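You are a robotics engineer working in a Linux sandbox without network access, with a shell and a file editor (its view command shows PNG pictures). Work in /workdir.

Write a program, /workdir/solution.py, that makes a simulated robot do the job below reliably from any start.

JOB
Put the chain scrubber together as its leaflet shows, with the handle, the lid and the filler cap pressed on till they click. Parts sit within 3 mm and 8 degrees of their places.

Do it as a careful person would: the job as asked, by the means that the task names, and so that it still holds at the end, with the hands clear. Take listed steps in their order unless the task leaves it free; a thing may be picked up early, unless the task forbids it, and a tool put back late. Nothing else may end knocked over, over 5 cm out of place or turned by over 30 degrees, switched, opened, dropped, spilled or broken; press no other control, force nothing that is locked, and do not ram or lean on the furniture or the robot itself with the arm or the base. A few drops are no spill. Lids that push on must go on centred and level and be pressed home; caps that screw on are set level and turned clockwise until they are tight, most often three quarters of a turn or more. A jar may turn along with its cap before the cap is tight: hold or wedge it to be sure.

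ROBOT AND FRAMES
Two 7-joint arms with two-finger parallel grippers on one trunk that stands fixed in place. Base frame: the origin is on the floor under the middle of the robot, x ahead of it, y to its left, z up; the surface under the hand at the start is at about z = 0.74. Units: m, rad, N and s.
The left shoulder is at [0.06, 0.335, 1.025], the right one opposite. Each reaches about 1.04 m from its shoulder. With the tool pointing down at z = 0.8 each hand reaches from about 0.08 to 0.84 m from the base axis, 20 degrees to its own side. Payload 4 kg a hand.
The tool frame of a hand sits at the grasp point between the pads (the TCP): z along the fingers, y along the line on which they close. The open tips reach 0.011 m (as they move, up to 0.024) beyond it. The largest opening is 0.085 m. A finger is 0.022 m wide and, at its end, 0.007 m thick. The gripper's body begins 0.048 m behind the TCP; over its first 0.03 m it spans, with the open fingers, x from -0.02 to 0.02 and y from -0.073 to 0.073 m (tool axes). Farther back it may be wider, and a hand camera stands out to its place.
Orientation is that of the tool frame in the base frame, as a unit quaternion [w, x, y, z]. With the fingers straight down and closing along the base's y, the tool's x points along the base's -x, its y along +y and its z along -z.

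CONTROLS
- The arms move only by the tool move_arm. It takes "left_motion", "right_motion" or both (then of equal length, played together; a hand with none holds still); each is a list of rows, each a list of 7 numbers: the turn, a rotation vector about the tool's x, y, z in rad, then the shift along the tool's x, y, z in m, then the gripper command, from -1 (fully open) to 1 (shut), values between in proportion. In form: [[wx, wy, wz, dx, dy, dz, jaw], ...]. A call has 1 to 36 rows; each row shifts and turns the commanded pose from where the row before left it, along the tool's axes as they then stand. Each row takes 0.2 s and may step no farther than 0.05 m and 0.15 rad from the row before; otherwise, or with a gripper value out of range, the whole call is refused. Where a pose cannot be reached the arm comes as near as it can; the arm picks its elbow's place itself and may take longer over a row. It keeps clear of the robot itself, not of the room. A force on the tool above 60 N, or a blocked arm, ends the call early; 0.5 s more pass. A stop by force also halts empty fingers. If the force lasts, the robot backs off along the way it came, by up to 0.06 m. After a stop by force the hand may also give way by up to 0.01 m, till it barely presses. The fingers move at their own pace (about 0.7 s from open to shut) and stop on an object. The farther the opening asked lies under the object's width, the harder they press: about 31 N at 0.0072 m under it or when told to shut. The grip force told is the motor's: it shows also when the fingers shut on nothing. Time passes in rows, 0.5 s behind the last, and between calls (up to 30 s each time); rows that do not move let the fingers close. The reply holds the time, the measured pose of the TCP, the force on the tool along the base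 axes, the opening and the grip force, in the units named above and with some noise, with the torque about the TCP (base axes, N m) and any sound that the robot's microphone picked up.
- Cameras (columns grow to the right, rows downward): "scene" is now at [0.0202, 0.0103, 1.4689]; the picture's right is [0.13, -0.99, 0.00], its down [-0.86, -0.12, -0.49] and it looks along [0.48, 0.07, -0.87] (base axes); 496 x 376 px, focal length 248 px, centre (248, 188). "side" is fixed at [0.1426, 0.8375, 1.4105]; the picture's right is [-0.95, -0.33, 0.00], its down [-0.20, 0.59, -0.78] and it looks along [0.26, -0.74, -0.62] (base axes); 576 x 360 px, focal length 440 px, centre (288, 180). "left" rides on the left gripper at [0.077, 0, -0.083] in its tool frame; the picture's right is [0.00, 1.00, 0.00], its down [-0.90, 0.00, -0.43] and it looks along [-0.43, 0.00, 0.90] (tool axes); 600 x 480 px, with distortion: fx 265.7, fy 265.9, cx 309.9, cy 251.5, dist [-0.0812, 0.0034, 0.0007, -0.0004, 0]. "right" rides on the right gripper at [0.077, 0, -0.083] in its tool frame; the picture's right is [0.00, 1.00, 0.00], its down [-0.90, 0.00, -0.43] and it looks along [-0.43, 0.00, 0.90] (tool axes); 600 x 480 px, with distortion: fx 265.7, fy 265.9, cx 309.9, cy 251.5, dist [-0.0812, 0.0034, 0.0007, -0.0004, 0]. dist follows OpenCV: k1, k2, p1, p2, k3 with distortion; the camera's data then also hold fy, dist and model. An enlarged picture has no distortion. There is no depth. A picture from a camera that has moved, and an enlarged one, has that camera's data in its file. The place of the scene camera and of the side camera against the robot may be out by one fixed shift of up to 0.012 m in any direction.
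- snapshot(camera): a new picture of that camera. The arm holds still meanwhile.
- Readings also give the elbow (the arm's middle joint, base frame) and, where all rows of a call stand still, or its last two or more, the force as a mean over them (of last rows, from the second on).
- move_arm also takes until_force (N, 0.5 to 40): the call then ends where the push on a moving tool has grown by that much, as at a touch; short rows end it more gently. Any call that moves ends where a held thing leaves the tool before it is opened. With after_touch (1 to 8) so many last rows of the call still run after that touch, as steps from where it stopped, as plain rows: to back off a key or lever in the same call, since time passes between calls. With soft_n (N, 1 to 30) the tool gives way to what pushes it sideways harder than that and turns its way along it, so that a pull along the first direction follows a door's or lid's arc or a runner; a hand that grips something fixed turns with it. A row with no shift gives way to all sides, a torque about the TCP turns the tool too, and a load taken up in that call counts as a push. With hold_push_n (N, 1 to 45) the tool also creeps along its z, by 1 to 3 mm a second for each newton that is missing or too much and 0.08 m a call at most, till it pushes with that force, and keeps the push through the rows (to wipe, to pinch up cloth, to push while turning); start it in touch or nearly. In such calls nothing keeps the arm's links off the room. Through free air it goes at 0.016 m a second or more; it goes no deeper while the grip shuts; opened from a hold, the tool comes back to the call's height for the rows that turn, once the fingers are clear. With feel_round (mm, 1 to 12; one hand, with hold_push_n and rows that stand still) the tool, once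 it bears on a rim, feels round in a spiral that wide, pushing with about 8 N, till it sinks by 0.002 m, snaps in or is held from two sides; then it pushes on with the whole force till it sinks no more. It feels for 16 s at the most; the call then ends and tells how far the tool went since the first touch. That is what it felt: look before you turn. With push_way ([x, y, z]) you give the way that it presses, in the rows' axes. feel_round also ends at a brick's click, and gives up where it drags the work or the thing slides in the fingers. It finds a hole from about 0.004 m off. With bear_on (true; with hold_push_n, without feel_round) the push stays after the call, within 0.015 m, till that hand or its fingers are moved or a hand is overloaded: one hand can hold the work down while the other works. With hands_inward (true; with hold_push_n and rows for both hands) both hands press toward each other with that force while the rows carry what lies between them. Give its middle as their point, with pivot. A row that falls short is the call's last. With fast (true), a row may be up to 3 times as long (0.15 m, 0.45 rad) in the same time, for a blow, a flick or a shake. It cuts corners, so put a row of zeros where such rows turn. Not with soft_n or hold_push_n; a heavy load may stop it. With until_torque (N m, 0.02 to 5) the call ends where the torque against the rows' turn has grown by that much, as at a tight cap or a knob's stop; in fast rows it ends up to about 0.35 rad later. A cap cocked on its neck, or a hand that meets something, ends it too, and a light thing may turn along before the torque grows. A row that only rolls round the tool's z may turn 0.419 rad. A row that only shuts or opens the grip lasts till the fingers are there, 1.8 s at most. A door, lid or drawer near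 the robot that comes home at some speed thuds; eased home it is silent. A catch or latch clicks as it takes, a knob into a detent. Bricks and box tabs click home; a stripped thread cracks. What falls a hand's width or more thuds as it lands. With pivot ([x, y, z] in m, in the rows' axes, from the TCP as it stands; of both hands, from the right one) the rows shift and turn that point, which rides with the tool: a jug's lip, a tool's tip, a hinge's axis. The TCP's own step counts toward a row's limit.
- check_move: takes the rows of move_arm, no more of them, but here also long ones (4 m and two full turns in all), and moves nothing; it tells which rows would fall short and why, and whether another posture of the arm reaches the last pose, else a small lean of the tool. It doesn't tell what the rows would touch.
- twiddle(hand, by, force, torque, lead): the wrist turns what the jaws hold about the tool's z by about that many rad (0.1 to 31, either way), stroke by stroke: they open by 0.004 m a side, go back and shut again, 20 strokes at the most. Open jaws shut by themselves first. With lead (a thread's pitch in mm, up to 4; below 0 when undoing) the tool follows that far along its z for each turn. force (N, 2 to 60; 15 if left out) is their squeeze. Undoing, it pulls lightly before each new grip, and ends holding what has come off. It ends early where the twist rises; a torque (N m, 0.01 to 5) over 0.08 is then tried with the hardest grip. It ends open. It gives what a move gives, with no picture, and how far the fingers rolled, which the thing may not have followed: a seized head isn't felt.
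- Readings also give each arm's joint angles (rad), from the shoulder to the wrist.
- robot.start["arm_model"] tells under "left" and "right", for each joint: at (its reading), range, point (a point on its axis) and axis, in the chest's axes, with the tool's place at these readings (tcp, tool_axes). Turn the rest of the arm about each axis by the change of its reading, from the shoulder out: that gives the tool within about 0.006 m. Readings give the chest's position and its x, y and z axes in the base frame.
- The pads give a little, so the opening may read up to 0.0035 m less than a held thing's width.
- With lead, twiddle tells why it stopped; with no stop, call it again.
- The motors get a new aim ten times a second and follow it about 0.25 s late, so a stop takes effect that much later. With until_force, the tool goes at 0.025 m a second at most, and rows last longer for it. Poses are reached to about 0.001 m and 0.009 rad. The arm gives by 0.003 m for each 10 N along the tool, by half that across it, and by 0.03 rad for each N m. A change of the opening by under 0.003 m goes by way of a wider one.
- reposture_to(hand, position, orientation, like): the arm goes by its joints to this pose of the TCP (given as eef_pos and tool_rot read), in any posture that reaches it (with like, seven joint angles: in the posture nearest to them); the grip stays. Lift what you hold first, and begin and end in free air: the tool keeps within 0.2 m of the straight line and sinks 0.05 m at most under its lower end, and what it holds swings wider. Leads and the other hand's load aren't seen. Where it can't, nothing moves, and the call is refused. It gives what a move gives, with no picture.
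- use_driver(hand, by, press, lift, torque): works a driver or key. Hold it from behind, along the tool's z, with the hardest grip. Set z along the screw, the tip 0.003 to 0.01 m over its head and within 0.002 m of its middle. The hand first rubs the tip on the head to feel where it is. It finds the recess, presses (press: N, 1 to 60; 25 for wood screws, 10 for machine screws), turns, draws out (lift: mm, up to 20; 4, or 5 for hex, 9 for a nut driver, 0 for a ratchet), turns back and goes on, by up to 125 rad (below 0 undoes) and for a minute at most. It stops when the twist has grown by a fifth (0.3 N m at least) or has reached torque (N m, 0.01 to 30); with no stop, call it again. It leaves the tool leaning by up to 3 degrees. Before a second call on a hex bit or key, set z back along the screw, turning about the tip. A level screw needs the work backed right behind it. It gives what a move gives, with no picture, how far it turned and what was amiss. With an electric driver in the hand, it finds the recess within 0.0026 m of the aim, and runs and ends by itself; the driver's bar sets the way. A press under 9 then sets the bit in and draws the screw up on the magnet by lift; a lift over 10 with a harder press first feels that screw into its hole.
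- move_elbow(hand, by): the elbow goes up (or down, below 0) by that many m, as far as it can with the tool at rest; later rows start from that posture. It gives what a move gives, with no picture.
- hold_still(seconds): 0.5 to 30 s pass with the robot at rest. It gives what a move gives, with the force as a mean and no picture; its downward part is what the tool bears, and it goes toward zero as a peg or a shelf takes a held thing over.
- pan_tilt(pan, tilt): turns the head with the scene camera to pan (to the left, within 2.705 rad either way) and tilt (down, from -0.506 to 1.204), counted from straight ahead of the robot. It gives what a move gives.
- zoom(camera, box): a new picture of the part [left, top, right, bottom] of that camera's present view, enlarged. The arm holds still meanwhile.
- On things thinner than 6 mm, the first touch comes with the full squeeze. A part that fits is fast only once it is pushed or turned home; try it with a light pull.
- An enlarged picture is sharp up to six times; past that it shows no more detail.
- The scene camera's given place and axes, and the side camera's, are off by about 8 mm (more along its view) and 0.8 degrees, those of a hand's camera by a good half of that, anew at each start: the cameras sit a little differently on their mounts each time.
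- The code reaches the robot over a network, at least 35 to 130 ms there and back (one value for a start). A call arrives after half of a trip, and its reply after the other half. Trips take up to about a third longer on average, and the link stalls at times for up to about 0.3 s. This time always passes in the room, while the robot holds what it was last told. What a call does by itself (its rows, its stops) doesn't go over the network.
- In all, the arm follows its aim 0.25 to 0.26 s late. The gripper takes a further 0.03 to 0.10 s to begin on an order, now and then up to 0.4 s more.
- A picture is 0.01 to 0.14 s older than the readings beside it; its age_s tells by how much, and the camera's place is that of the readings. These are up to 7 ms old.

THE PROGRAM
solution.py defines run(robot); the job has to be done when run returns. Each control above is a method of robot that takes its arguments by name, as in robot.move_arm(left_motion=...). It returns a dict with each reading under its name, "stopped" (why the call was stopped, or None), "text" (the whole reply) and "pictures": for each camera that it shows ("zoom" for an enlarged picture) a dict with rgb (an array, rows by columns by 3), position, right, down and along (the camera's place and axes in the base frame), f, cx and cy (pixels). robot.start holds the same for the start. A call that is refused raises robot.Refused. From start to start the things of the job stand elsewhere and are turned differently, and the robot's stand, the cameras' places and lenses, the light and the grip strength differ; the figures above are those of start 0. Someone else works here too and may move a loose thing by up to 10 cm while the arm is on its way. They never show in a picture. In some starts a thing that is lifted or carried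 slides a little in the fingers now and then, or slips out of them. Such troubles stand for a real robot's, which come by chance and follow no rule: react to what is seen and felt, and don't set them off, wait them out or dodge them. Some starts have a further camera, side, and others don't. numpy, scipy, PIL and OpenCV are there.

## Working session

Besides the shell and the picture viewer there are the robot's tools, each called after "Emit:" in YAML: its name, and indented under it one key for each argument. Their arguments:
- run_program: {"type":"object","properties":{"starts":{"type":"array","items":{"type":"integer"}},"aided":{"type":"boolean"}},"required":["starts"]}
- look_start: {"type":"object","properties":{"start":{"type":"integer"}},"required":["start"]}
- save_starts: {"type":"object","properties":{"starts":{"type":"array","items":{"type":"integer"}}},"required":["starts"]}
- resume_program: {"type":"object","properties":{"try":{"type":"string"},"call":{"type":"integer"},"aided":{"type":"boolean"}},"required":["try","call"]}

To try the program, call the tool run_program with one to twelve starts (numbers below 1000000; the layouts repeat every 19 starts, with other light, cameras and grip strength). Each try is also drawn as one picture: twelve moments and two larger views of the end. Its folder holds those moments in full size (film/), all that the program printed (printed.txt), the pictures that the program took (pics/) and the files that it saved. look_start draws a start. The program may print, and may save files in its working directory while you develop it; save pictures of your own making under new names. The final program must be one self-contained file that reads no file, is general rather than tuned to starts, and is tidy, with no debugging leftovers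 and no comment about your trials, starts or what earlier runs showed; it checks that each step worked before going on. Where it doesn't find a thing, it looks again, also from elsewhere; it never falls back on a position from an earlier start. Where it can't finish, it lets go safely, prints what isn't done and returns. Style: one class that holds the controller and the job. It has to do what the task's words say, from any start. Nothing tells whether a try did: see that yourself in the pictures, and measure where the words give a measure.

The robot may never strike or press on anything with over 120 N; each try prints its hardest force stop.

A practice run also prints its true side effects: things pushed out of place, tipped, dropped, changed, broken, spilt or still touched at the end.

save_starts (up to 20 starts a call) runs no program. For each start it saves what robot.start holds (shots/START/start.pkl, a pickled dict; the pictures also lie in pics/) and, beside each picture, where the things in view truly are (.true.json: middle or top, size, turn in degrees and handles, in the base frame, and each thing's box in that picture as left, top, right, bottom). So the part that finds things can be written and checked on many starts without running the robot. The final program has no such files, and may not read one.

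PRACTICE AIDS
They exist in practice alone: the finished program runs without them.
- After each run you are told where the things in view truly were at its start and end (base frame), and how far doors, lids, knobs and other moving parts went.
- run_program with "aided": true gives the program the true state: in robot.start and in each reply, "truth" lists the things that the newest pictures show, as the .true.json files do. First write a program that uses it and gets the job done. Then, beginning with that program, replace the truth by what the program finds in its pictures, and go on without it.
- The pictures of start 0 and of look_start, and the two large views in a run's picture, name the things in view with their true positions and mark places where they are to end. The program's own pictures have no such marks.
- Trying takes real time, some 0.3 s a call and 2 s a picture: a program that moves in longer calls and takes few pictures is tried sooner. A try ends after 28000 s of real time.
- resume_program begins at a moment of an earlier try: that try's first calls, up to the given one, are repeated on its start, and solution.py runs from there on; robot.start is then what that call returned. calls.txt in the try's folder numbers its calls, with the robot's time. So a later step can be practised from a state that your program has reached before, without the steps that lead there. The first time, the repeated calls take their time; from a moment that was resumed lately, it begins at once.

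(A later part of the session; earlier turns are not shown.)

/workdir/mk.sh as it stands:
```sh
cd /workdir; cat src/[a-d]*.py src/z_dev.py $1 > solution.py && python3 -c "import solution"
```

```bash
cd /workdir && sed -n 1,400p src/d_job.py
```

```text
# ---------------------------------------------------------------- the controller and the job

class Assembler:
    """Moves the arms, keeps track of the things on the table and works through the leaflet.

    A step that goes wrong raises RuntimeError; its part is then sought anew and the step tried again.
    """

    TRAVEL_Z, CARRY_Z = TABLE_Z + 0.15, TABLE_Z + 0.09
    FINGER_ROOM = 0.009
    SEATED_WITHIN = 0.0022
    SCATTER = np.diag([0.0007] * 3 + [0.006] * 3) ** 2
    PARKED_JOINTS = np.array([-0.79, 0.27, 0, 1.58, 0, 1.29, 0])

    def __init__(self, robot):
        self.robot = robot
        self.readings = dict(robot.start)
        self.lens = dict(robot.start["pictures"])
        self.aim, self.doubt = {}, {}
        for hand in HANDS:
            self.reset_aim(hand)
        self.opening = dict.fromkeys(HANDS, FULL_GAP)
        self.given_mount = {hand: inv(self.tool(hand)) @ camera_pose(self.lens[hand]) for hand in HANDS}
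        self.mount = {**self.given_mount, "scene": np.eye(4)}
        self.parked = set()
        self.things, self.boards, self.open_spots, self.used_spots = [], [], [], []
        self.body = self.held = self.first_view = None
        self.last_place = self.aim["right"]
        self.disturbed, self.mistaken, self.failed_grasps = set(), [], []
        self.clicked = False

    # ------------------------------------------------------------ moving

    def call(self, control, **arguments):
        reply = getattr(self.robot, control)(**arguments)
        self.readings.update(reply)
        self.clicked |= any(sound in str(reply.get("heard")) for sound in ("snap", "click"))
        return reply

    def tool(self, hand):
        w, x, y, z = self.readings[f"{hand}_tool_rot"]
        return pose(self.readings[f"{hand}_eef_pos"], Rotation.from_quat((x, y, z, w)).as_rotvec())

    def gap(self, hand):
        return self.readings[f"{hand}_finger_gap"]

    def joints(self, hand):
        return np.array(self.readings[f"{hand}_joint angles"])

    def height_over(self, hand, target):
        return self.tool(hand)[2, 3] - target[2, 3]

    def reset_aim(self, hand):
        """Takes the measured pose as the commanded one, which the robot does not tell and which is kept here."""
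        self.aim[hand] = self.tool(hand)
        slopes = inv(lever(self.aim[hand]))
        self.doubt[hand] = slopes @ self.SCATTER @ slopes.T

    def refine_aim(self, hand):
        """Corrects the commanded pose that is kept here by a reading, as a Kalman filter does."""
        aim, tool = self.aim[hand], self.tool(hand)
        miss, slopes = np.r_[(tool - aim)[:3, 3], turn_of(tool @ inv(aim))], lever(aim)
        drift = 0.0002 + max(norm(miss[:3]) - 0.003, 0)
        doubt = self.doubt[hand] + np.diag([drift] * 3 + [0] * 3) ** 2
        gain = doubt @ slopes.T @ inv(slopes @ doubt @ slopes.T + self.SCATTER)
        self.aim[hand], self.doubt[hand] = pose(*np.split(gain @ miss, 2)) @ aim, doubt - gain @ slopes @ doubt

    def follow(self, hand, poses, **options):
        """Plays poses as rows and returns why the hand was stopped, if it was."""
        jaw = float(np.clip(1 - 2 * self.opening[hand] / FULL_GAP, -1, 1))
        self.parked.discard(hand)
        for first in range(0, len(poses), 36):
            start, part = self.aim[hand], poses[first:first + 36]
            steps = [inv(before) @ after for before, after in zip([start, *part], part)]
            rows = [[*turn_of(step).tolist(), *step[:3, 3].tolist(), jaw] for step in steps]
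            stopped = self.call("move_arm", **{f"{hand}_motion": rows}, **options)["stopped"]
            if stopped:
                self.reset_aim(hand)
                return stopped
            self.aim[hand] = part[-1]
        return None

    def move(self, hand, *poses, **options):
        """Moves through free air along the poses, and comes to rest."""
        stopped = self.follow(hand, [*poses, poses[-1], poses[-1]], **options)
        miss = inv(poses[-1]) @ self.tool(hand)
        if stopped or norm(miss[:3, 3]) > 0.012 or norm(turn_of(miss)) > 0.06:
            self.reset_aim(hand)
            raise RuntimeError(f"the {hand} hand did not arrive ({stopped or 'out of reach'})")
        self.refine_aim(hand)

    def go(self, hand, target, stride=0.03, **options):
        self.move(hand, *line(self.aim[hand], target, stride=stride)[:-1], target, **options)

    def creep(self, hand, target, force=4.0, stride=0.002):
        """Moves slowly in a straight line, and returns whether a touch ended the move."""
        way, doubt = (target - self.aim[hand])[:3, 3], self.doubt[hand].copy()
        if not self.follow(hand, line(self.aim[hand], target, stride=stride), until_force=force):
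            self.refine_aim(hand)
            return False
        # After a touch the commanded pose stays on the line, as far along as the tool has got.
        along = np.outer(way, way) / (way @ way)
        doubt[:3, :3] += along * self.SCATTER[0, 0]
        self.aim[hand], self.doubt[hand] = shifted(target, along @ (self.tool(hand) - target)[:3, 3]), doubt
        return True

    def feel_in(self, hand):
        """Bears down lightly and circles until the held part sinks into its opening."""
        down = -self.tool(hand)[2, :3]
        self.follow(hand, [self.aim[hand]] * 3, hold_push_n=6, feel_round=2, push_way=down.tolist())
        self.reset_aim(hand)

    def grip(self, hand, opening):
        self.opening[hand] = opening
        self.follow(hand, [self.aim[hand]])

    def obstacles(self, but=()):
        """The face planes of the leaflets, the wall behind them, the trunk and boxes round the things on the table."""
        corners = [apply(board, LEAFLET) for board in self.boards]
        for thing in self.things:
            if not any(thing is other for other in (*but, self.held)):
                solid = KINDS[thing.name].solid
                corners += placed(thing.T, map(bounding_box, solid if thing is self.body else [np.vstack(solid)]))
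        wall = max((board[0, 3] for board in self.boards), default=1) + LEAFLET[:, 0].max()
        bounds = np.array([[(-1, 0, 0, wall)], [(1, 0, 0, -SHOULDER[0])]])
        return [*(ConvexHull(points).equations for points in corners), *bounds]

    def travel(self, hand, target):
        """Goes up, across with the tool upright, and down to a pose, at the lowest height that is clear."""
        here = self.aim[hand]
        # Turn the way round that keeps the last joint within its range.
        spin = (bearing(hand, upright(target)) - bearing(hand, upright(here))
                - SIDE[hand] * (posture(hand, upright(target)).twist - self.joints(hand)[6]))
        spin += wrap(heading(target) - heading(here) - spin)
        points, obstacles = gripper_points(round(max(self.gap(hand), self.opening[hand]), 3)), self.obstacles()
        if self.held:
            points = np.vstack([points, apply(self.held.in_hand, surface_points(KINDS[self.held.name].solid))])
        routes = []
        for rise, back in itertools.product((0, 0.03, 0.07, 0.14, 0.21), (0, 0.06)):
            height = max((self.CARRY_Z if self.held else self.TRAVEL_Z) + rise, min(here[2, 3], target[2, 3]))
            start, end = (raised(T, max(height - T[2, 3], 0)) for T in (here, target))
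            first, last = (shifted(upright(T), (-back, 0, 0)) for T in (start, end))
            nearby = abs(start - end).max() < 0.07 and abs(spin) < 1
            across = line(start, end) if nearby else line(start, first) + line(first, last, spin) + line(last, end)
            room = min((clearance(apply(T, points), obstacles) for T in across), default=1)
            routes.append((room, line(here, start) + across + line(end, target)))
            if room > 0.02:
                break
        self.move(hand, *max(routes, key=lambda route: route[0])[1], target)

    def park(self, hand):
        """Takes a hand out of the way, and brings its arm back into the usual posture if it has left that."""
        if hand in self.parked:
            return
        rest = tool_down((0.35, 0.625 * SIDE[hand], TABLE_Z + 0.3), np.pi + SIDE[hand] * np.pi / 4)
        try:
            self.travel(hand, rest)
        except RuntimeError:
            self.follow(hand, line(self.aim[hand], shifted(self.aim[hand], (rest - self.aim[hand])[:3, 3] * (1, 0, 1))))
        if abs(self.joints(hand) - self.PARKED_JOINTS).max() > 0.6 or apart(self.tool(hand), rest) > 0.012:
            x, y, z, w = Rotation.from_matrix(rest[:3, :3]).as_quat().tolist()
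            self.call("reposture_to", hand=hand, position=rest[:3, 3].tolist(), orientation=[w, x, y, z],
                      like=self.PARKED_JOINTS.tolist())
            self.reset_aim(hand)
        self.parked.add(hand)

    def make_room_for(self, hand):
        self.park("left" if hand == "right" else "right")

    def hover(self, hand, target):
        """Travels to a pose to look from, or as near it as the leaflets allow."""
        points, obstacles = gripper_points(round(self.opening[hand], 3)), self.obstacles(but=self.things)
        poses = [shifted(target, (-back, 0, back / 2)) for back in np.arange(0, 0.15, 0.01)]
        self.travel(hand, max(poses, key=lambda T: min(clearance(apply(T, points), obstacles), 0.025)))

    # ------------------------------------------------------------ seeing

    def zoom(self, camera, T, points, margin):
        """An enlarged picture of the points from a camera that stands at the pose T."""
        lens = self.lens[camera]
        local = apply(inv(T), points)
        flat, border = np.clip(local[:, :2] / local[:, 2:], -1.3, 1.3), margin / local[:, 2].mean()
        flat *= 1 + lens.get("dist", [0])[0] * (flat ** 2).sum(1, keepdims=True)
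        size = np.array(lens["rgb"].shape[1::-1])
        half = size * np.clip(((np.ptp(flat, axis=0) / 2 + border) * lens["f"] / size).max(), 1 / 12, 0.45)
        middle = np.clip((flat.min(0) + flat.max(0)) / 2 * lens["f"] + (lens["cx"], lens["cy"]), half, size - half)
        frame = np.r_[middle - half, middle + half].round().astype(int).tolist()
        return self.call("zoom", camera=camera, box=frame)["pictures"]["zoom"]

    def look(self, hand, points, margin):
        """A view of some points and their surroundings from a hand's camera; its first two covers are the fingers."""
        picture = self.zoom(hand, self.tool(hand) @ self.mount[hand], points, margin)
        # The picture tells the hand's turn more finely than the readings do.
        tool = camera_pose(picture) @ inv(self.given_mount[hand])
        tool[:3, 3] = self.tool(hand)[:3, 3]
        view = make_view(picture, tool @ self.mount[hand])
        view.carrier, view.covers = tool, placed(tool, np.split(np.vstack(finger_shape(self.gap(hand))), 2))
        if self.held:
            view.covers += placed(tool @ self.held.in_hand, KINDS[self.held.name].solid)
        return view

    def look_around(self, hand, points):
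        view = self.look(hand, points, 0.1)
        view.covers += [apply(board, LEAFLET * (0.3, 1, 0.3)) for board in self.boards]
        view.table = table_colour(view, middle_of(points)[:2], (0.12, 0.12))
        return view

    def look_down(self, points, turn=0):
        """Brings the handier hand over some points, turned from its easiest pose, and looks around them."""
        over = tool_down((*middle_of(points)[:2], max(points[:, 2].max() + 0.06, TABLE_Z + 0.13)), 0)
        hand = min(HANDS, key=lambda side: abs(posture(side, over).reach - 0.48) + 0.05 * (side in self.parked))
        self.make_room_for(hand)
        self.opening[hand] = FULL_GAP
        self.hover(hand, tool_down(over[:3, 3], bearing(hand, over) + np.pi + turn) @ pose((0.02, 0, 0)))
        return self.look_around(hand, points)

    def overview(self):
        """Parks the hands, finds the leaflets and returns a detailed view of the table from the head."""
        for hand in HANDS:
            self.park(hand)
        picture = self.call("snapshot", camera="scene")["pictures"]["scene"]
        T = camera_pose(picture) @ self.mount["scene"]
        spots = itertools.product((0.31, 0.54), (-0.3, 0.05, 0.4), [TABLE_Z])
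        view = mosaic([make_view(self.zoom("scene", T, [spot], 0.2), T) for spot in spots])
        view.carrier, view.wide = camera_pose(picture), make_view(picture, T)
        view.table = table_colour(view, (0.4, 0.1), (0.1, 0.35))
        self.find_boards(view)
        return view

    def sweep(self):
        """Yields views from the hands all over the table, beginning where a hand last worked."""
        spots = [pose((x, y, 0)) for x in (0.31, 0.48) for y in np.arange(-0.4, 0.6, 0.18)]
        for spot in sorted([self.last_place, *spots], key=lambda T: apart(T, self.last_place)):
            yield self.look_down(box((-30, 30), (-30, 30), (0, 20)) + (*spot[:2, 3], TABLE_Z))

    def find_boards(self, view):
        self.boards = find_leaflets(view.wide)
        view.covers = [apply(board, LEAFLET) for board in self.boards]

    def assembly(self):
        return [thing for thing in self.things if thing is self.body or thing.seat is not None]

    def view_for(self, name, view):
        """The view in which to seek a kind of thing; for a loose part, the assembly is one more cover."""
        if "body" in name:
            return view
        pieces = [piece for thing in self.assembly() for piece in placed(thing.T, KINDS[thing.name].solid)]
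        return SimpleNamespace(**{**vars(view), "covers": view.covers + pieces})

    def sightings(self, view, name):
        """Where a kind of thing seems to lie loose on the table, the likeliest place first."""
        def loose(seen):
            in_body = "body" not in name and (abs((inv(self.body.T) @ seen.T)[:2, 3]) < (0.078, 0.026)).all()
            printed = any(x > 0.01 and abs(y) < 0.2 for x, y in ((inv(T) @ seen.T)[:2, 3] for T in self.boards))
            return seen.T[0, 3] > 0.19 and not in_body and not printed

        found = list(filter(loose, find(self.view_for(name, view), name)))
        for seen in found:
            misses = sum(part_of(name) == part and apart(seen.T, T) < 0.015 for part, T in self.mistaken)
            remoteness = max(norm(seen.T[:2, 3] - (0.4, 0.05)) - 0.5, 0)
            seen.score -= 0.2 * misses + remoteness
        return sorted(found, key=lambda seen: -seen.score)

    def take_stock(self, view):
        """Renews the list of loose things from a view of the whole table."""
        self.things = self.assembly()
        wanted = [step.name for step in STEPS[len(self.things) - 1:]] + ["stand", "tray"]
        for name in dict.fromkeys(wanted):
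            self.things += self.sightings(view, name)[:wanted.count(name)]

    def set_pose(self, thing, T):
        thing.T = T
        for other in self.things:
            if other.seat is not None:
                other.T = self.body.T @ other.seat

    def name_body(self):
        closed = any(thing.name == "lid" and thing.seat is not None for thing in self.things)
        self.body.name = "closed body" if closed else "body"

    def follow_body(self):
        """Notes where the body is if it has been moved, and returns the view of the table that shows it."""
        view = self.overview()
        self.name_body()
        near = [seen.T for seen in self.sightings(view, self.body.name) if apart(seen.T, self.body.T) < 0.13]
        if near and apart(near[0], self.body.T) > 0.004:
            self.set_pose(self.body, nearest_alike(near[0], self.body.T, np.pi))
        return view

    def sight(self, hand, thing):
        """Finds a thing again within a hand's breadth of its last known place, and returns whether it is there."""
        view = self.look_around(hand, corners_of(thing))
        seen = [seen for seen in self.sightings(view, thing.name) if apart(seen.T, thing.T) < 0.13]
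        self.note("sight", view, thing, seen)
        if not seen:
            self.mistaken.append((part_of(thing.name), thing.T))
            return False
        best = max(seen, key=lambda item: item.score - 4 * apart(item.T, thing.T))
        self.set_pose(thing, nearest_alike(best.T, thing.T, min(KINDS[thing.name].period, np.pi)))
        return True

    def inspect(self, thing):
        """Looks at a part from three sides to tell how it lies, and returns whether it is there."""
        def merit(option):
            return likelihood(views, KINDS[option[1]], option[0])

        corners, names = corners_of(thing), ways_to_lie(thing.name)
        views = [self.view_for(thing.name, self.look_down(corners, turn)) for turn in (-2, 0, 2)]
        guesses = [thing] + [seen for view in views for name in names for seen in find(view, name)
                             if apart(seen.T, thing.T) < 0.03]
        fits = [(fit(views, KINDS[guess.name], T, freedom_of(KINDS[guess.name], 0.005, 0.1, 0.003), 0.004), guess.name)
                for guess in guesses for T in easily_confused(KINDS[guess.name], guess.T)]
        level = max(map(merit, fits))
        if level < 0.75:
            tilted = [(fit_tilted(views, KINDS[name], middle_of(corners)), name) for name in names]
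            fits += [option for option in tilted if merit(option) > level + 0.12]
        found, name = max(fits, key=merit)
        self.noted(views, thing, fits)
        if found.quality * min(share_in_sight(views, KINDS[name], found.T) / 0.7, 1) < 0.55:
            self.mistaken.append((part_of(name), thing.T))
            return False
        thing.name, thing.T = name, found.T
        return True

    def seek(self, part):
        """Finds a part however it lies, first where the head camera suggests and then with the hands' cameras."""
        whole, visited = self.follow_body(), []
        self.take_stock(whole)
        for view in itertools.chain([whole], self.sweep()):
            found = [seen for name in ways_to_lie(part) for seen in self.sightings(view, name)]
            taken = [thing.T for thing in self.things if thing.name in HANDLING and thing.name != part]
            for seen in found:
                seen.score += 0.25 * is_new(seen, whole, self.first_view)
                seen.score -= 0.3 * any(apart(seen.T, T) < 0.012 for T in taken)
            for seen in sorted(found, key=lambda item: -item.score):
                if seen.score > 0.55 and all(apart(seen.T, T) > 0.02 for T in visited):
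                    visited.append(seen.T)
                    if self.inspect(seen):
                        self.things = [seen] + [thing for thing in self.things if thing.seat is not None
                                                or thing.name != part or apart(thing.T, seen.T) > 0.04]
                        return seen
        raise LookupError(f"the {part} is nowhere to be seen")

    def measure(self, hand, thing, search=0.003):
        """Measures a thing that is about where it is thought to be, and returns whether it was there."""
        view, model = self.view_for(thing.name, self.look(hand, corners_of(thing), 3 * search)), KINDS[thing.name]
        found = fit([view], model, thing.T, freedom_of(model, search, 0.1), search)
        self.note("measure", view, thing, [found])
        if found.quality > 0.5:
            self.set_pose(thing, found.T)
        return found.quality > 0.5

    def holds(self, hand):
        return bool(self.held) and self.gap(hand) > self.opening[hand] + 0.003

    def measure_held(self, hand):
        """Measures how far the held part has slid in the fingers, and returns whether it still sits straight."""
        thing = self.held
        if not self.holds(hand):
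            raise RuntimeError(f"the {thing.name} has slipped out")
        thing.T = self.tool(hand) @ thing.in_hand
        view = self.look(hand, corners_of(thing), 0.01)
        view.covers = view.covers[:2]
        level = pose(view.carrier[:3, 3], (0, 0, heading(view.carrier)))
        offset = inv(level) @ view.carrier @ thing.in_hand
        model = reframed(KINDS[thing.name], offset, keys=np.zeros_like(KINDS[thing.name].keys))
        fits = [fit([view], model, raised(level, -slide), (0, 0.001, 0.002, 0, 0, 0), 0.001)
                for slide in np.arange(-0.002, 0.015, 0.002)]
        found = max(fits, key=lambda item: item.quality - 15 * abs((item.T - level)[2, 3]))
        found.T = found.T @ offset
        self.note("held", view, thing, [found])
        if found.quality > 0.5:
            thing.in_hand = inv(view.carrier) @ found.T
        return found.quality > 0.42

    def calibrate(self, hand):
        """Finds how the camera really sits on a hand, by looking at the body from several sides."""
        model, sightings, agreement = KINDS["body"], [], 0
        self.mount[hand] = self.given_mount[hand]
        way = np.sign(SIDE[hand] * self.joints(hand)[6]) or 1
        self.make_room_for(hand)
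        for turn, height, aside in ((-2, 0.19, 0), (-1, 0.115, 0), (0, 0.17, 0.05), (1, 0.115, 0), (2, 0.14, -0.05)):
            yaw = bearing(hand, self.body.T) + np.pi + way * turn
            self.hover(hand, tool_down((*self.body.T[:2, 3], TABLE_Z + height), yaw) @ pose((0, aside, 0)))
            if not sightings:
                self.sight(hand, self.body)
            view = self.look(hand, corners_of(self.body), 0.012)
            found, flipped = (fit([view], model, self.body.T @ at(yaw=flip), (0.005, 0.005, 0.005, 0.01, 0.01, 0.02),
                                  0.006 if len(sightings) > 1 else 0.014) for flip in (0, np.pi))
            self.note("calib", view, self.body, [found, flipped])
            if found.quality < 0.55:
                raise RuntimeError("the body was lost from sight")
            agreement += found.quality - flipped.quality
            sightings.append((view, found))
            self.mount[hand], self.body.T = solve_mount(sightings, self.given_mount[hand], self.body.T, 0.1)
        if agreement < 0:
            self.body.T = self.body.T @ at(yaw=np.pi)
```

```bash
cd /workdir && sed -n 401,770p src/d_job.py; cat src/z_dev.py
```

```text
    def prepare(self):
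        """Finds the body, calibrates all cameras on it and takes stock of the parts."""
        self.call("pan_tilt", pan=0.25, tilt=1.05)
        for hand in sorted(set(HANDS) - self.parked):
            x, _, z = self.aim[hand][:3, 3]
            self.go(hand, shifted(self.aim[hand], (min(0.4 - x, -0.01), 0, max(TABLE_Z + 0.29 - z, 0))))
        views = itertools.chain([self.overview()], self.sweep())
        self.body = next((seen for view in views for seen in self.sightings(view, "body") if seen.score > 0.35), None)
        if not self.body:
            raise LookupError("the body is nowhere to be seen")
        self.things = [self.body]
        for hand in HANDS:
            self.calibrate(hand)
        view = self.overview()
        for seen in self.sightings(view, "body")[:1]:
            found = fit([view], KINDS["body"], nearest_alike(seen.T, self.body.T, np.pi), [0.02] * 5 + [0.05], 0.005)
            self.mount["scene"] = solve_mount([(view, found)], np.eye(4), self.body.T, 0)[0]
            view.T = view.wide.T = view.carrier @ self.mount["scene"]
        self.find_boards(view)
        self.take_stock(view)
        self.first_view = view
        places = [thing.T[:2, 3] for thing in self.things if thing.name in HANDLING]
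        pairs = itertools.combinations_with_replacement(places, 2)
        self.open_spots = [np.r_[(one + other) / 2, TABLE_Z] for one, other in pairs]

    # ------------------------------------------------------------ the job

    def ways_in(self, step):
        """The ways to hold a part that suit its seat."""
        how, obstacles = step.how, self.obstacles(but=self.things)
        beside_wall = abs(step.seat[1, 3]) > 0.023
        for roll, lean in itertools.product(like_turns(min(KINDS[step.name].period, np.pi)), (0, -0.23, 0.23)):
            grasp = leaning(how.tool @ at(yaw=roll), how.width, lean)
            if not (lean and beside_wall and grasp[1, 2] * step.seat[1, 3] > 0):
                yield SimpleNamespace(grasp=grasp, width=how.width, outcome=step.name, cost=8 * bool(lean),
                                      frame=np.eye(4), goals=[(self.body.T @ step.seat, 0)], obstacles=obstacles)

    def goals_aside(self, name, obstacles):
        """Poses on the roomiest spots of the table, each with a cost if a part would be cramped or stuck there."""
        spots = []
        for spot in sorted(self.open_spots, key=lambda spot: -clearance(spot + [(0, 0, 0), (0, 0, 0.06)], obstacles)):
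            if len(spots) < 6 and all(norm(spot - other) > 0.06 for other in spots):
                spots.append(spot)
        shell, onward = surface_points(KINDS[name].solid), [way for way in regrips(name) if way.outcome != name]
        for spot, yaw in itertools.product(spots, like_turns(0)):
            T = raised(pose(spot, (0, 0, yaw)), -shell[:, 2].min())
            next_costs = (awkwardness(hand, T @ at(yaw=turn) @ way.grasp, way.width + self.FINGER_ROOM, obstacles)
                          for way in onward for hand in HANDS for turn in like_turns(KINDS[name].period))
            stuck = bool(onward) and all(cost > 10 for cost in next_costs)
            used = sum(apart(T, other) < 0.03 for other in self.used_spots)
            yield T, 40 * stuck + 8 * used + (max(0.04 - clearance(apply(T, shell), obstacles), 0) / 0.004) ** 2

    def ways_aside(self, thing):
        """The ways to move a part into the open."""
        obstacles, ways = self.obstacles(but=[thing]), list(regrips(thing.name))
        goals = {name: list(self.goals_aside(name, obstacles)) for name in {way.outcome for way in ways}}
        for way in ways:
            way.goals, way.obstacles = goals[way.outcome], obstacles
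        return ways

    def plan(self, thing, ways):
        """Chooses a hand, a way to hold the part, its goal, and of the part's like poses the one that suits them."""
        obstacles, options = self.obstacles(but=[thing]), []
        for hand, way in itertools.product(HANDS, ways):
            gap, hold = way.width + self.FINGER_ROOM, inv(way.frame) @ way.grasp
            put_costs = [toll + awkwardness(hand, goal @ hold, gap, way.obstacles) for goal, toll in way.goals]
            put_cost, goal = min(put_costs), way.goals[np.argmin(put_costs)][0]
            for turn in like_turns(KINDS[thing.name].period):
                T = thing.T @ at(yaw=turn)
                tool = T @ way.grasp
                spin = abs(posture(hand, goal @ hold).twist - posture(hand, tool).twist)
                failures = sum(hand == side and abs(tool - other).max() < 0.05 for side, other in self.failed_grasps)
                sight_line = np.linspace(T[:3, 3], (backed(tool, 0.032) @ self.mount[hand])[:3, 3], 12)[2:]
                cost = (way.cost + put_cost + awkwardness(hand, tool, gap, obstacles) + 0.3 * spin + 60 * failures
                        + 0.7 * (hand in self.parked) + 15 * (clearance(sight_line, obstacles) < 0.008))
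                options.append(SimpleNamespace(cost=cost, hand=hand, way=way, T=T, goal=goal))
        return min(options, key=lambda option: option.cost)

    def approach(self, thing, ways):
        """Brings a hand close to a part, following the part if it has been moved, and returns the plan."""
        righted = KINDS[thing.name].righted
        for _ in range(4):
            plan = self.plan(thing, ways)
            hand, grasp, thing.T = plan.hand, plan.way.grasp, plan.T
            self.make_room_for(hand)
            self.opening[hand] = FULL_GAP
            self.failed_grasps.append((hand, thing.T @ grasp))
            self.hover(hand, backed(thing.T @ grasp, 0.09))
            if self.measure(hand, thing, 0.005):
                self.opening[hand] = plan.way.width + 2 * self.FINGER_ROOM
                self.go(hand, backed(thing.T @ grasp, 0.032), until_force=8)
                if self.measure(hand, thing):
                    return plan
            elif self.sight(hand, thing) and self.inspect(thing) and KINDS[thing.name].righted == righted:
                self.failed_grasps.pop()
            else:
                break
        raise RuntimeError(f"the {thing.name} could not be measured")

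    def take_hold(self, hand, target, width):
        """Brings the fingers down round something of the given width and shuts them on it."""
        self.opening[hand] = width + self.FINGER_ROOM
        self.go(hand, backed(target, 0.026), until_force=8)
        touched = self.creep(hand, backed(target, 0.004), 5, 0.004) or self.creep(hand, target, 5)
        if touched and norm((self.tool(hand) - target)[:3, 3]) > 0.005:
            raise RuntimeError("the fingers met something on their way down")
        self.grip(hand, width + 0.003)
        self.grip(hand, width - 0.008)
        self.trace(hand, "gripped", target)
        if abs(self.gap(hand) - width) > 0.003:
            raise RuntimeError("the fingers have not shut on the part")

    def fetch(self, thing, ways):
        """Picks a part up in one of the ways, and keeps the plan; a grasp counts as failed until it has worked."""
        thing.plan = self.approach(thing, list(ways))
        hand, way = thing.plan.hand, thing.plan.way
        self.take_hold(hand, thing.T @ way.grasp, way.width)
        self.failed_grasps.pop()
        miss = inv(self.tool(hand)) @ thing.T @ way.grasp
        thing.in_hand = shifted(inv(way.grasp) @ way.frame, miss[:3, 3] * (1, 0, 1))
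        self.held, thing.name, thing.origin = thing, way.outcome, thing.T @ way.frame
        self.go(hand, raised(self.aim[hand], 0.06), stride=0.015)
        self.measure_held(hand)

    def release(self, hand):
        self.grip(hand, min(self.gap(hand) + 0.006, FULL_GAP))
        self.held = None
        self.follow(hand, line(self.aim[hand], backed(self.aim[hand], 0.03), stride=0.01))

    def set_down(self, hand, T):
        """Lowers the held part at a pose until it rests, and lets go of it."""
        target = T @ inv(self.held.in_hand)
        self.held.T = T
        self.travel(hand, raised(target, 0.03))
        if not self.creep(hand, raised(target, 0.003), 3, 0.003):
            self.creep(hand, raised(target, -0.003), 2.5, 0.001)
        self.release(hand)

    def rearrange(self, thing):
        """Moves a part into the open, a quarter turn nearer to upright, or else slides the body away from it."""
        ways, hull, shell = self.ways_aside(thing), ConvexHull(corners_of(thing)).equations, self.shell()
        cramped = self.plan(thing, ways).cost >= IMPOSSIBLE
        if not (cramped and self.slide_body(lambda T: clearance(apply(T, shell), [hull]) - 0.03)):
            self.fetch(thing, ways)
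            self.used_spots.append(thing.plan.goal)
            self.set_down(thing.plan.hand, thing.plan.goal)
        if not self.inspect(thing):
            raise RuntimeError(f"the {thing.name} has not stayed where it was left")

    def easiest(self, hands, poses):
        """Of some hands and some tool poses in the body's frame, the pair that is easiest to get to."""
        obstacles = self.obstacles(but=self.assembly())

        def cost(option):
            hand, T = option[0], self.body.T @ option[1]
            spin = abs(posture(hand, T).twist - posture(hand, self.aim[hand]).twist)
            effort = spin + 10 * apart(T, self.aim[hand]) + 10 * (hand in self.parked)
            return awkwardness(hand, T, FULL_GAP, obstacles) + effort

        return min(itertools.product(hands, poses), key=cost)

    def measure_body(self, hand, vantage):
        """Measures the body from a tool pose that is given in the body's frame, following it if it was moved."""
        self.make_room_for(hand)
        self.name_body()
        if not self.held:
            self.opening[hand] = FULL_GAP
        for _ in range(3):
            self.hover(hand, self.body.T @ vantage)
            # A lid that was let go over the body may not have stayed on it.
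            for name in dict.fromkeys((self.body.name, "body")):
                self.body.name = name
                if self.measure(hand, self.body):
                    return
            self.name_body()
            self.hover(hand, raised(self.aim[hand], 0.1))
            if not self.sight(hand, self.body):
                self.follow_body()
        raise RuntimeError("the body could not be measured")

    def shell(self):
        """Points all over the assembly, in the body's frame."""
        return np.vstack([apply(inv(self.body.T) @ thing.T, surface_points(KINDS[thing.name].solid))
                          for thing in self.assembly() if thing is self.body or thing.name == "handle"])

    def roomier_place(self, room_at):
        """A pose to which the body can be slid and at which the function room_at finds more room."""
        here, shell, obstacles = self.body.T, self.shell(), self.obstacles(but=self.assembly())
        footprint = bounding_box(BODY[0][0])
        known_table = np.vstack([*self.open_spots, apply(here, footprint)])
        low, high = known_table.min(0) - 0.01, known_table.max(0) + 0.01

        def merit(T):
            rooms = [clearance(apply(other, shell), obstacles) for other in (here, *line(here, T, stride=0.02))]
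            on_table = ((apply(T, footprint) > low) & (apply(T, footprint) < high)).all()
            room = min(room_at(T), 0.025) + 0.2 * min(rooms[-1], 0.04)
            return on_table and min(rooms) >= min(rooms[0], 0.012), room - 0.001 * len(rooms)

        shifts = itertools.product(np.linspace(-0.08, 0.08, 9), np.linspace(-0.08, 0.08, 9), [0])
        return max((shifted(here @ at(yaw=yaw), by) for by in shifts for yaw in (0, -0.4, 0.4, -0.8, 0.8)), key=merit)

    def slide_body(self, room_at):
        """Slides the body along the table if the function room_at finds too little room, and returns whether it did."""
        if room_at(self.body.T) > 0.01:
            return False
        grips = [at(x, 0, 56, roll) @ FINGERS_DOWN for x in (-40, 40) for roll in like_turns(np.pi)]
        hand, grip = self.easiest(HANDS, grips)
        self.measure_body(hand, raised(grip, 0.095))
        place = self.roomier_place(room_at)
        if room_at(place) < room_at(self.body.T) + 0.002:
            return False
        self.take_hold(hand, self.body.T @ grip, 0.046 if self.body.name == "body" else HANDLING["lid"].width)
        hold = inv(self.body.T) @ self.aim[hand]
        self.follow(hand, line(self.aim[hand], raised(place @ hold, 0.001), stride=0.008))
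        self.release(hand)
        self.set_pose(self.body, place)
        self.measure_body(hand, raised(grip, 0.095))
        return True

    def clear_site(self, step):
        """Makes room for the step's part, which juts out from the body."""
        to_be_fitted = [thing for thing in self.things if part_of(thing.name) == step.name]
        obstacles = self.obstacles(but=self.assembly() + to_be_fitted)
        part = apply(step.seat, surface_points(KINDS[step.name].solid))
        for _ in range(3):
            if not self.slide_body(lambda T: clearance(apply(T, part), obstacles)):
                break

    def pick_up(self, step):
        """Finds the step's part, rights it or moves it into the open if need be, picks it up and returns it."""
        thing = next((thing for thing in self.things if thing.name == step.name and thing.seat is None), None)
        # Only views from the side tell the handle's ends apart, or show that a mishap has knocked a part over.
        doubtful = step.name == "handle" or self.disturbed
        if not thing or step.name in self.disturbed or (doubtful and not self.inspect(thing)):
            thing = self.seek(step.name)
        for moves in range(6):
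            if not KINDS[thing.name].righted and (moves or self.plan(thing, self.ways_in(step)).cost < IMPOSSIBLE):
                self.fetch(thing, self.ways_in(step))
                return thing
            self.rearrange(thing)
        raise RuntimeError(f"the {step.name} does not stay upright")

    def take_out(self, thing, step):
        """Puts a part that has lodged above its seat back on the table, with the grasp that brought it."""
        hand, way = thing.plan.hand, thing.plan.way
        grip = raised(step.seat @ way.grasp, max(thing.excess, step.how.drop))
        thing.in_hand, thing.excess = inv(way.grasp), 0
        self.measure_body(hand, raised(grip, 0.07))
        self.take_hold(hand, self.body.T @ grip, way.width + 0.002)
        self.go(hand, raised(self.aim[hand], 0.04), stride=0.008)
        self.held, thing.seat = thing, None
        self.set_down(hand, thing.origin)

    def lead_in(self, thing, step):
        """Lowers the held part into its guides, feeling for them and measuring anew whenever it catches."""
        hand, how = thing.plan.hand, step.how
        over_seat = raised(step.seat @ inv(thing.in_hand), max(0.09 - step.seat[2, 3], 0.035))
        # The lid would hide the body, so that is measured from the side.
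        vantages = [raised(over_seat, 0.025) @ pose((0, aside, 0)) for aside in (-0.09, 0.09)]
        vantage = over_seat if thing.name != "lid" else self.easiest([hand], vantages)[1]
        for _ in range(3):
            self.measure_body(hand, vantage)
            if not self.measure_held(hand):
                raise RuntimeError(f"the {thing.name} has turned in the fingers")
            target = self.body.T @ step.seat @ inv(thing.in_hand)
            slide = (target - self.body.T @ step.seat @ thing.plan.way.grasp)[2, 3]
            lowest, sidle = (how.drop or -0.003) - slide, how.sidle * self.body.T[:3, 0]
            mouth, end = shifted(raised(target, how.entry), sidle), shifted(raised(target, lowest), -sidle)
            self.go(hand, raised(mouth, 0.02))
            touched = any(self.creep(hand, T) for T in (raised(mouth, 0.01), raised(mouth, 0.003), end))
            self.trace(hand, f"lowered {touched}", target)
            caught = max(lowest + 0.0015, 0.004)
            if touched and self.holds(hand) and caught < self.height_over(hand, target) < how.entry + 0.008:
                self.feel_in(hand)
                self.trace(hand, "felt", target)
            if not (touched and self.holds(hand) and self.height_over(hand, target) > caught):
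                if self.height_over(hand, end) < -0.002:
                    self.go(hand, raised(self.aim[hand], -self.height_over(hand, end)), stride=0.004)
                return
            self.go(hand, raised(mouth, 0.02), stride=0.008)
        raise RuntimeError(f"the {thing.name} does not go in")

    def put_in(self, thing, step):
        """Puts the held part in its seat and lets go of it."""
        hand = thing.plan.hand
        self.clicked = False
        try:
            self.lead_in(thing, step)
        except RuntimeError:
            # A part that slips out right over its seat may have fallen into it.
            if self.holds(hand) or apart(self.tool(hand) @ thing.in_hand, self.body.T @ step.seat) > 0.006:
                raise
        if self.holds(hand) and not step.how.drop and not self.clicked:
            self.creep(hand, raised(self.aim[hand], -0.015), 20)
        thing.seat, thing.T, thing.excess = step.seat, self.body.T @ step.seat, 0
        self.release(hand)

    def press_home(self, thing, step):
        """Presses on a part with shut fingers until it stands at its height and, if it has a catch, has clicked."""
        hand, press = self.easiest(HANDS, [step.press @ at(yaw=roll) for roll in like_turns(np.pi)])
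        for force, along in ((25, 0), (38, 0), (30, 55), (30, -55), (38, 0)) if step.how.click else ((8, 0), (8, 0)):
            self.measure_body(hand, raised(press, self.TRAVEL_Z - TABLE_Z - press[2, 3]))
            target = self.body.T @ at(along if step.name == "lid" else 0) @ press
            self.grip(hand, 0)
            self.go(hand, raised(target, step.how.entry + 0.018))
            touched = self.creep(hand, raised(target, 0.004), 3, 0.004) or self.creep(hand, raised(target, -0.006), 3)
            if touched and (thing.excess > self.SEATED_WITHIN or (step.how.click and not self.clicked)):
                self.creep(hand, raised(self.aim[hand], -0.025), force)
            self.trace(hand, f"pressed {step.name} {self.clicked}", target)
            thing.excess = self.height_over(hand, target)
            self.go(hand, raised(self.aim[hand], 0.03), stride=0.015)
            if not touched or thing.excess < -1.5 * self.SEATED_WITHIN:
                self.things = [other for other in self.things if other is not thing]
                raise RuntimeError(f"the {step.name} is not in its seat")
            if abs(thing.excess) < self.SEATED_WITHIN and (self.clicked or not step.how.click):
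                return
        raise RuntimeError(f"the {step.name} does not go home")

    def install(self, step):
        """Does a step of the leaflet, or what an earlier attempt has left of it."""
        thing = next((thing for thing in self.things if thing.seat is step.seat), None)
        if thing and thing.excess > self.SEATED_WITHIN:
            self.take_out(thing, step)
        if not thing or thing.seat is None:
            if step.name == "handle":
                self.clear_site(step)
            thing = self.pick_up(step)
            self.put_in(thing, step)
        self.press_home(thing, step)

    def let_go(self):
        """Sets a part that is still held back where it was taken from, and takes the hands away."""
        for hand in sorted(set(HANDS) - self.parked):
            self.last_place = self.tool(hand)
            if self.holds(hand):
                self.park(hand)
                self.set_down(hand, self.held.origin)
            else:
                self.release(hand)
            self.park(hand)

    def persist(self, action, part):
        """Tries an action several times, letting go after each failure, and returns whether it worked."""
        for attempt in range(5):
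            try:
                if attempt:
                    self.let_go()
                action()
                return True
            except (RuntimeError, self.robot.Refused) as trouble:
                print(f"Trouble: {trouble}.")
                self.disturbed.add(part)
            except LookupError as loss:
                print(f"Giving up: {loss}.")
                break
        return False

    def run(self):
        jobs = [("body", self.prepare)] + [(step.name, functools.partial(self.install, step)) for step in STEPS]
        undone = [part for part, _ in itertools.dropwhile(lambda job: self.persist(job[1], job[0]), jobs)]
        self.persist(self.let_go, None)
        print(f"Not done: {', '.join(undone)}." if undone else "The chain scrubber is assembled.")


def run(robot):
    Assembler(robot).run()


import pickle, traceback, builtins, os, threading, sys
def watchdog(seconds):
    main = threading.get_ident()
    def bark():
        open('trace.txt', 'a').write('WATCHDOG\n' + ''.join(traceback.format_stack(sys._current_frames()[main])[-6:])); os._exit(3)
    t = threading.Timer(seconds, bark); t.daemon = True; t.start()
from PIL import Image
np.set_printoptions(suppress=True, linewidth=200)
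NAMES = {'scrubber body': 'body', 'scrubber lid': 'lid', 'scrap tray': 'tray', 'brush stand': 'stand', 'wiper pad': 'pad', 'brush wheel': 'wheel', 'guide roller': 'roller', 'scrubber handle': 'handle', 'swarf magnet': 'magnet', 'filler cap': 'cap', 'side brush': 'brush'}
def mid_of(n):
    P = np.vstack(KINDS[n].solid); mid = (P.min(0) + P.max(0)) / 2
    if n == 'stand': mid[2] = 0.0145
    return mid
LINES = []; MAXL = 8
def print(*a):
    if str(a[0]).startswith('Giving') and 'nowhere' not in a[0]: builtins.print(traceback.format_exc()[-700:])
    LINES.append(f"{Dev.count} " + ' '.join(map(str, a))); open('trace.txt', 'a').write(LINES[-1] + '\n')

class Dev(Assembler):
    count = 0; moves = []; log = []; truth = []; known = {}
    def call(self, control, **a):
        before = self.readings.get(a.get('hand', '') + '_joint angles')
        r = super().call(control, **a); Dev.count += 1
        if r.get('truth') and r.get('pictures'): self.truth = r['truth']
        if r.get('pictures'): self.lastpic = list(r['pictures'].values())[0]
        if control == 'reposture_to': print('REPOSTURE', a['hand'], before)
        if 'feel_round' in a: print('FEEL', r['text'].split('time_s')[0][:300].replace('\n', ' '), r['text'][-200:].replace('\n', ' ') if Dev.count < 70 else '')
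        self.text = r['text']
        Dev.moves.append((Dev.count, control, a, r['stopped'], {h: self.tool(h) for h in HANDS}))
        if r.get('heard'): print('HEARD', r['heard'])
        if r['stopped'] and 'as much as was asked' not in r['stopped']: print('STOP', r['stopped'])
        for h in HANDS:
            if norm(r.get(h + '_ft_force', 0)) > 12: print('FORCE', h, r[h + '_ft_force'])
        return r
    def versus(self, name, T):
        name = name.replace('closed ', ''); ts = [t for t in self.truth if NAMES.get(t['name']) == part_of(name)]; c = apply(T, mid_of(name))
        if not ts: return ''
        t = min(ts, key=lambda t: norm(c - t['centre'])); per = np.degrees(KINDS[name].period)
        return f"| {((c - t['centre']) / MM).round(1)} {(np.degrees(heading(T)) - t['yaw'] + per / 2) % per - per / 2 if per else 0:.1f} tilt {t['tilt']}"
    def note(self, what, view, thing, fits, say=True):
        o = [f"q{getattr(f, 'quality', getattr(f, 'score', 0)):.2f} d{((f.T[:3, 3] - thing.T[:3, 3]) / MM).round(1)}" + (f" {f.tint.round(2)}" if hasattr(f, 'tint') else '') for f in fits[:3]]
        if say: print(what, thing.name, *o, self.versus(thing.name, fits[0].T if fits else thing.T))
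        name = f"{view.count:03d}_{what}_{thing.name.split()[0]}"
        Image.fromarray(view.raw).save(name + '.png')
        self.log.append(dict(name=name, kind=thing.name, view={k: v for k, v in vars(view).items() if k not in ('rgb', 'raw')}, T=fits[0].T if fits else thing.T, guess=thing.T, hidden=view.covers, truth=self.truth, body=self.body.T, in_hand=getattr(thing, 'in_hand', None)))
    def move(self, hand, *poses, **o):
        q = self.joints(hand)
        try: super().move(hand, *poses, **o)
        except RuntimeError:
            p = posture(hand, poses[-1])
            print('SHORT', q.round(1), '->', self.joints(hand).round(1), poses[-1][:3, 3].round(2), poses[-1][:3, 2].round(1), f'{p.reach:.2f} {p.bend:.2f} {p.twist:.2f}', self.text.split('time_s')[0][:260].replace('\n', ' ')); raise
    def look(self, *a):
        v = super().look(*a); v.raw, v.count = self.lastpic['rgb'], self.count; return v
    def noted(self, views, thing, fits):
        fits = sorted(fits, key=lambda p: -likelihood(views, KINDS[p[1]], p[0])); f, n = fits[0]
        other = [(round(float(g.quality), 2), m) for g, m in fits if m != n or (KINDS[n].period > 4 and abs(heading(inv(g.T) @ f.T)) > 1)][:1]
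        for v in views: self.note('inspect', v, SimpleNamespace(name=n, T=thing.T), [f], v is views[0])
        print('  next', other)
    def plan(self, thing, ways):
        p = super().plan(thing, ways)
        line = f"plan {thing.name} {p.cost:.1f} {p.hand} {p.way.grasp[2, 0]:.2f} {thing.T[:2, 3].round(3)} -> {p.way.outcome}"
        if not LINES or line not in LINES[-1]: print(line)
        return p
    def take_hold(self, hand, target, width):
        try: super().take_hold(hand, target, width)
        except RuntimeError: self.trace(hand, 'no hold', target); raise
    def roomier_place(self, step):
        p = super().roomier_place(step)
        if p is not None: print('rearr body', ((p - self.body.T)[:2, 3] / MM).round(), round(heading(inv(self.body.T) @ p), 2))
        return p
    def rearrange(self, thing):
        print('rearrange', thing.name); super().rearrange(thing)
    def take_stock(self, view):
        super().take_stock(view); name = f"{self.count:03d}_stock"
        if self.truth: self.call('snapshot', camera='scene')
        print('stock', *[f"{t.name} {t.score:.2f} {self.versus(t.name, t.T)};" for t in self.things if t.seat is None])
        Image.fromarray(view.rgb.astype(np.uint8)).save(name + '.png')
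        self.log.append(dict(name=name, kind='stock', view={k: v for k, v in vars(view).items() if k not in ('rgb', 'wide')}, truth=self.truth, body=self.body.T))
    def trace(self, hand, what, ref):
        d = self.tool(hand)[:3, 3] - ref[:3, 3]
        print(f"  {what[:50]} d {(d / MM).round(1)} F {self.readings[hand + '_ft_force']} gap {self.gap(hand)} q3,6,7 {[self.readings[hand + '_joint angles'][k] for k in (2, 5, 6)]} ({posture(hand, self.tool(hand)).twist:.2f}) t {self.readings['time_s']}")

def verdict(d):
    return 'steps ' + str(sum(t.seat is not None for t in d.things))

def run(robot):
    watchdog(2400); d = Dev(robot)
    try: d.run()
    except Exception: builtins.print(traceback.format_exc()[-900:])
    if d.truth: builtins.print(verdict(d))
    pickle.dump(d.log, open('log.pkl', 'wb')); pickle.dump(d.moves, open('moves.pkl', 'wb'))
    builtins.print('\n'.join([l[:130] for l in LINES if any(w in l for w in ('Trouble', 'Giving', 'ot done', 'rearr'))][:MAXL]))
```

```bash
cd /workdir && cp -r src src_035 && sh mk.sh
```

```text
(no output)
```

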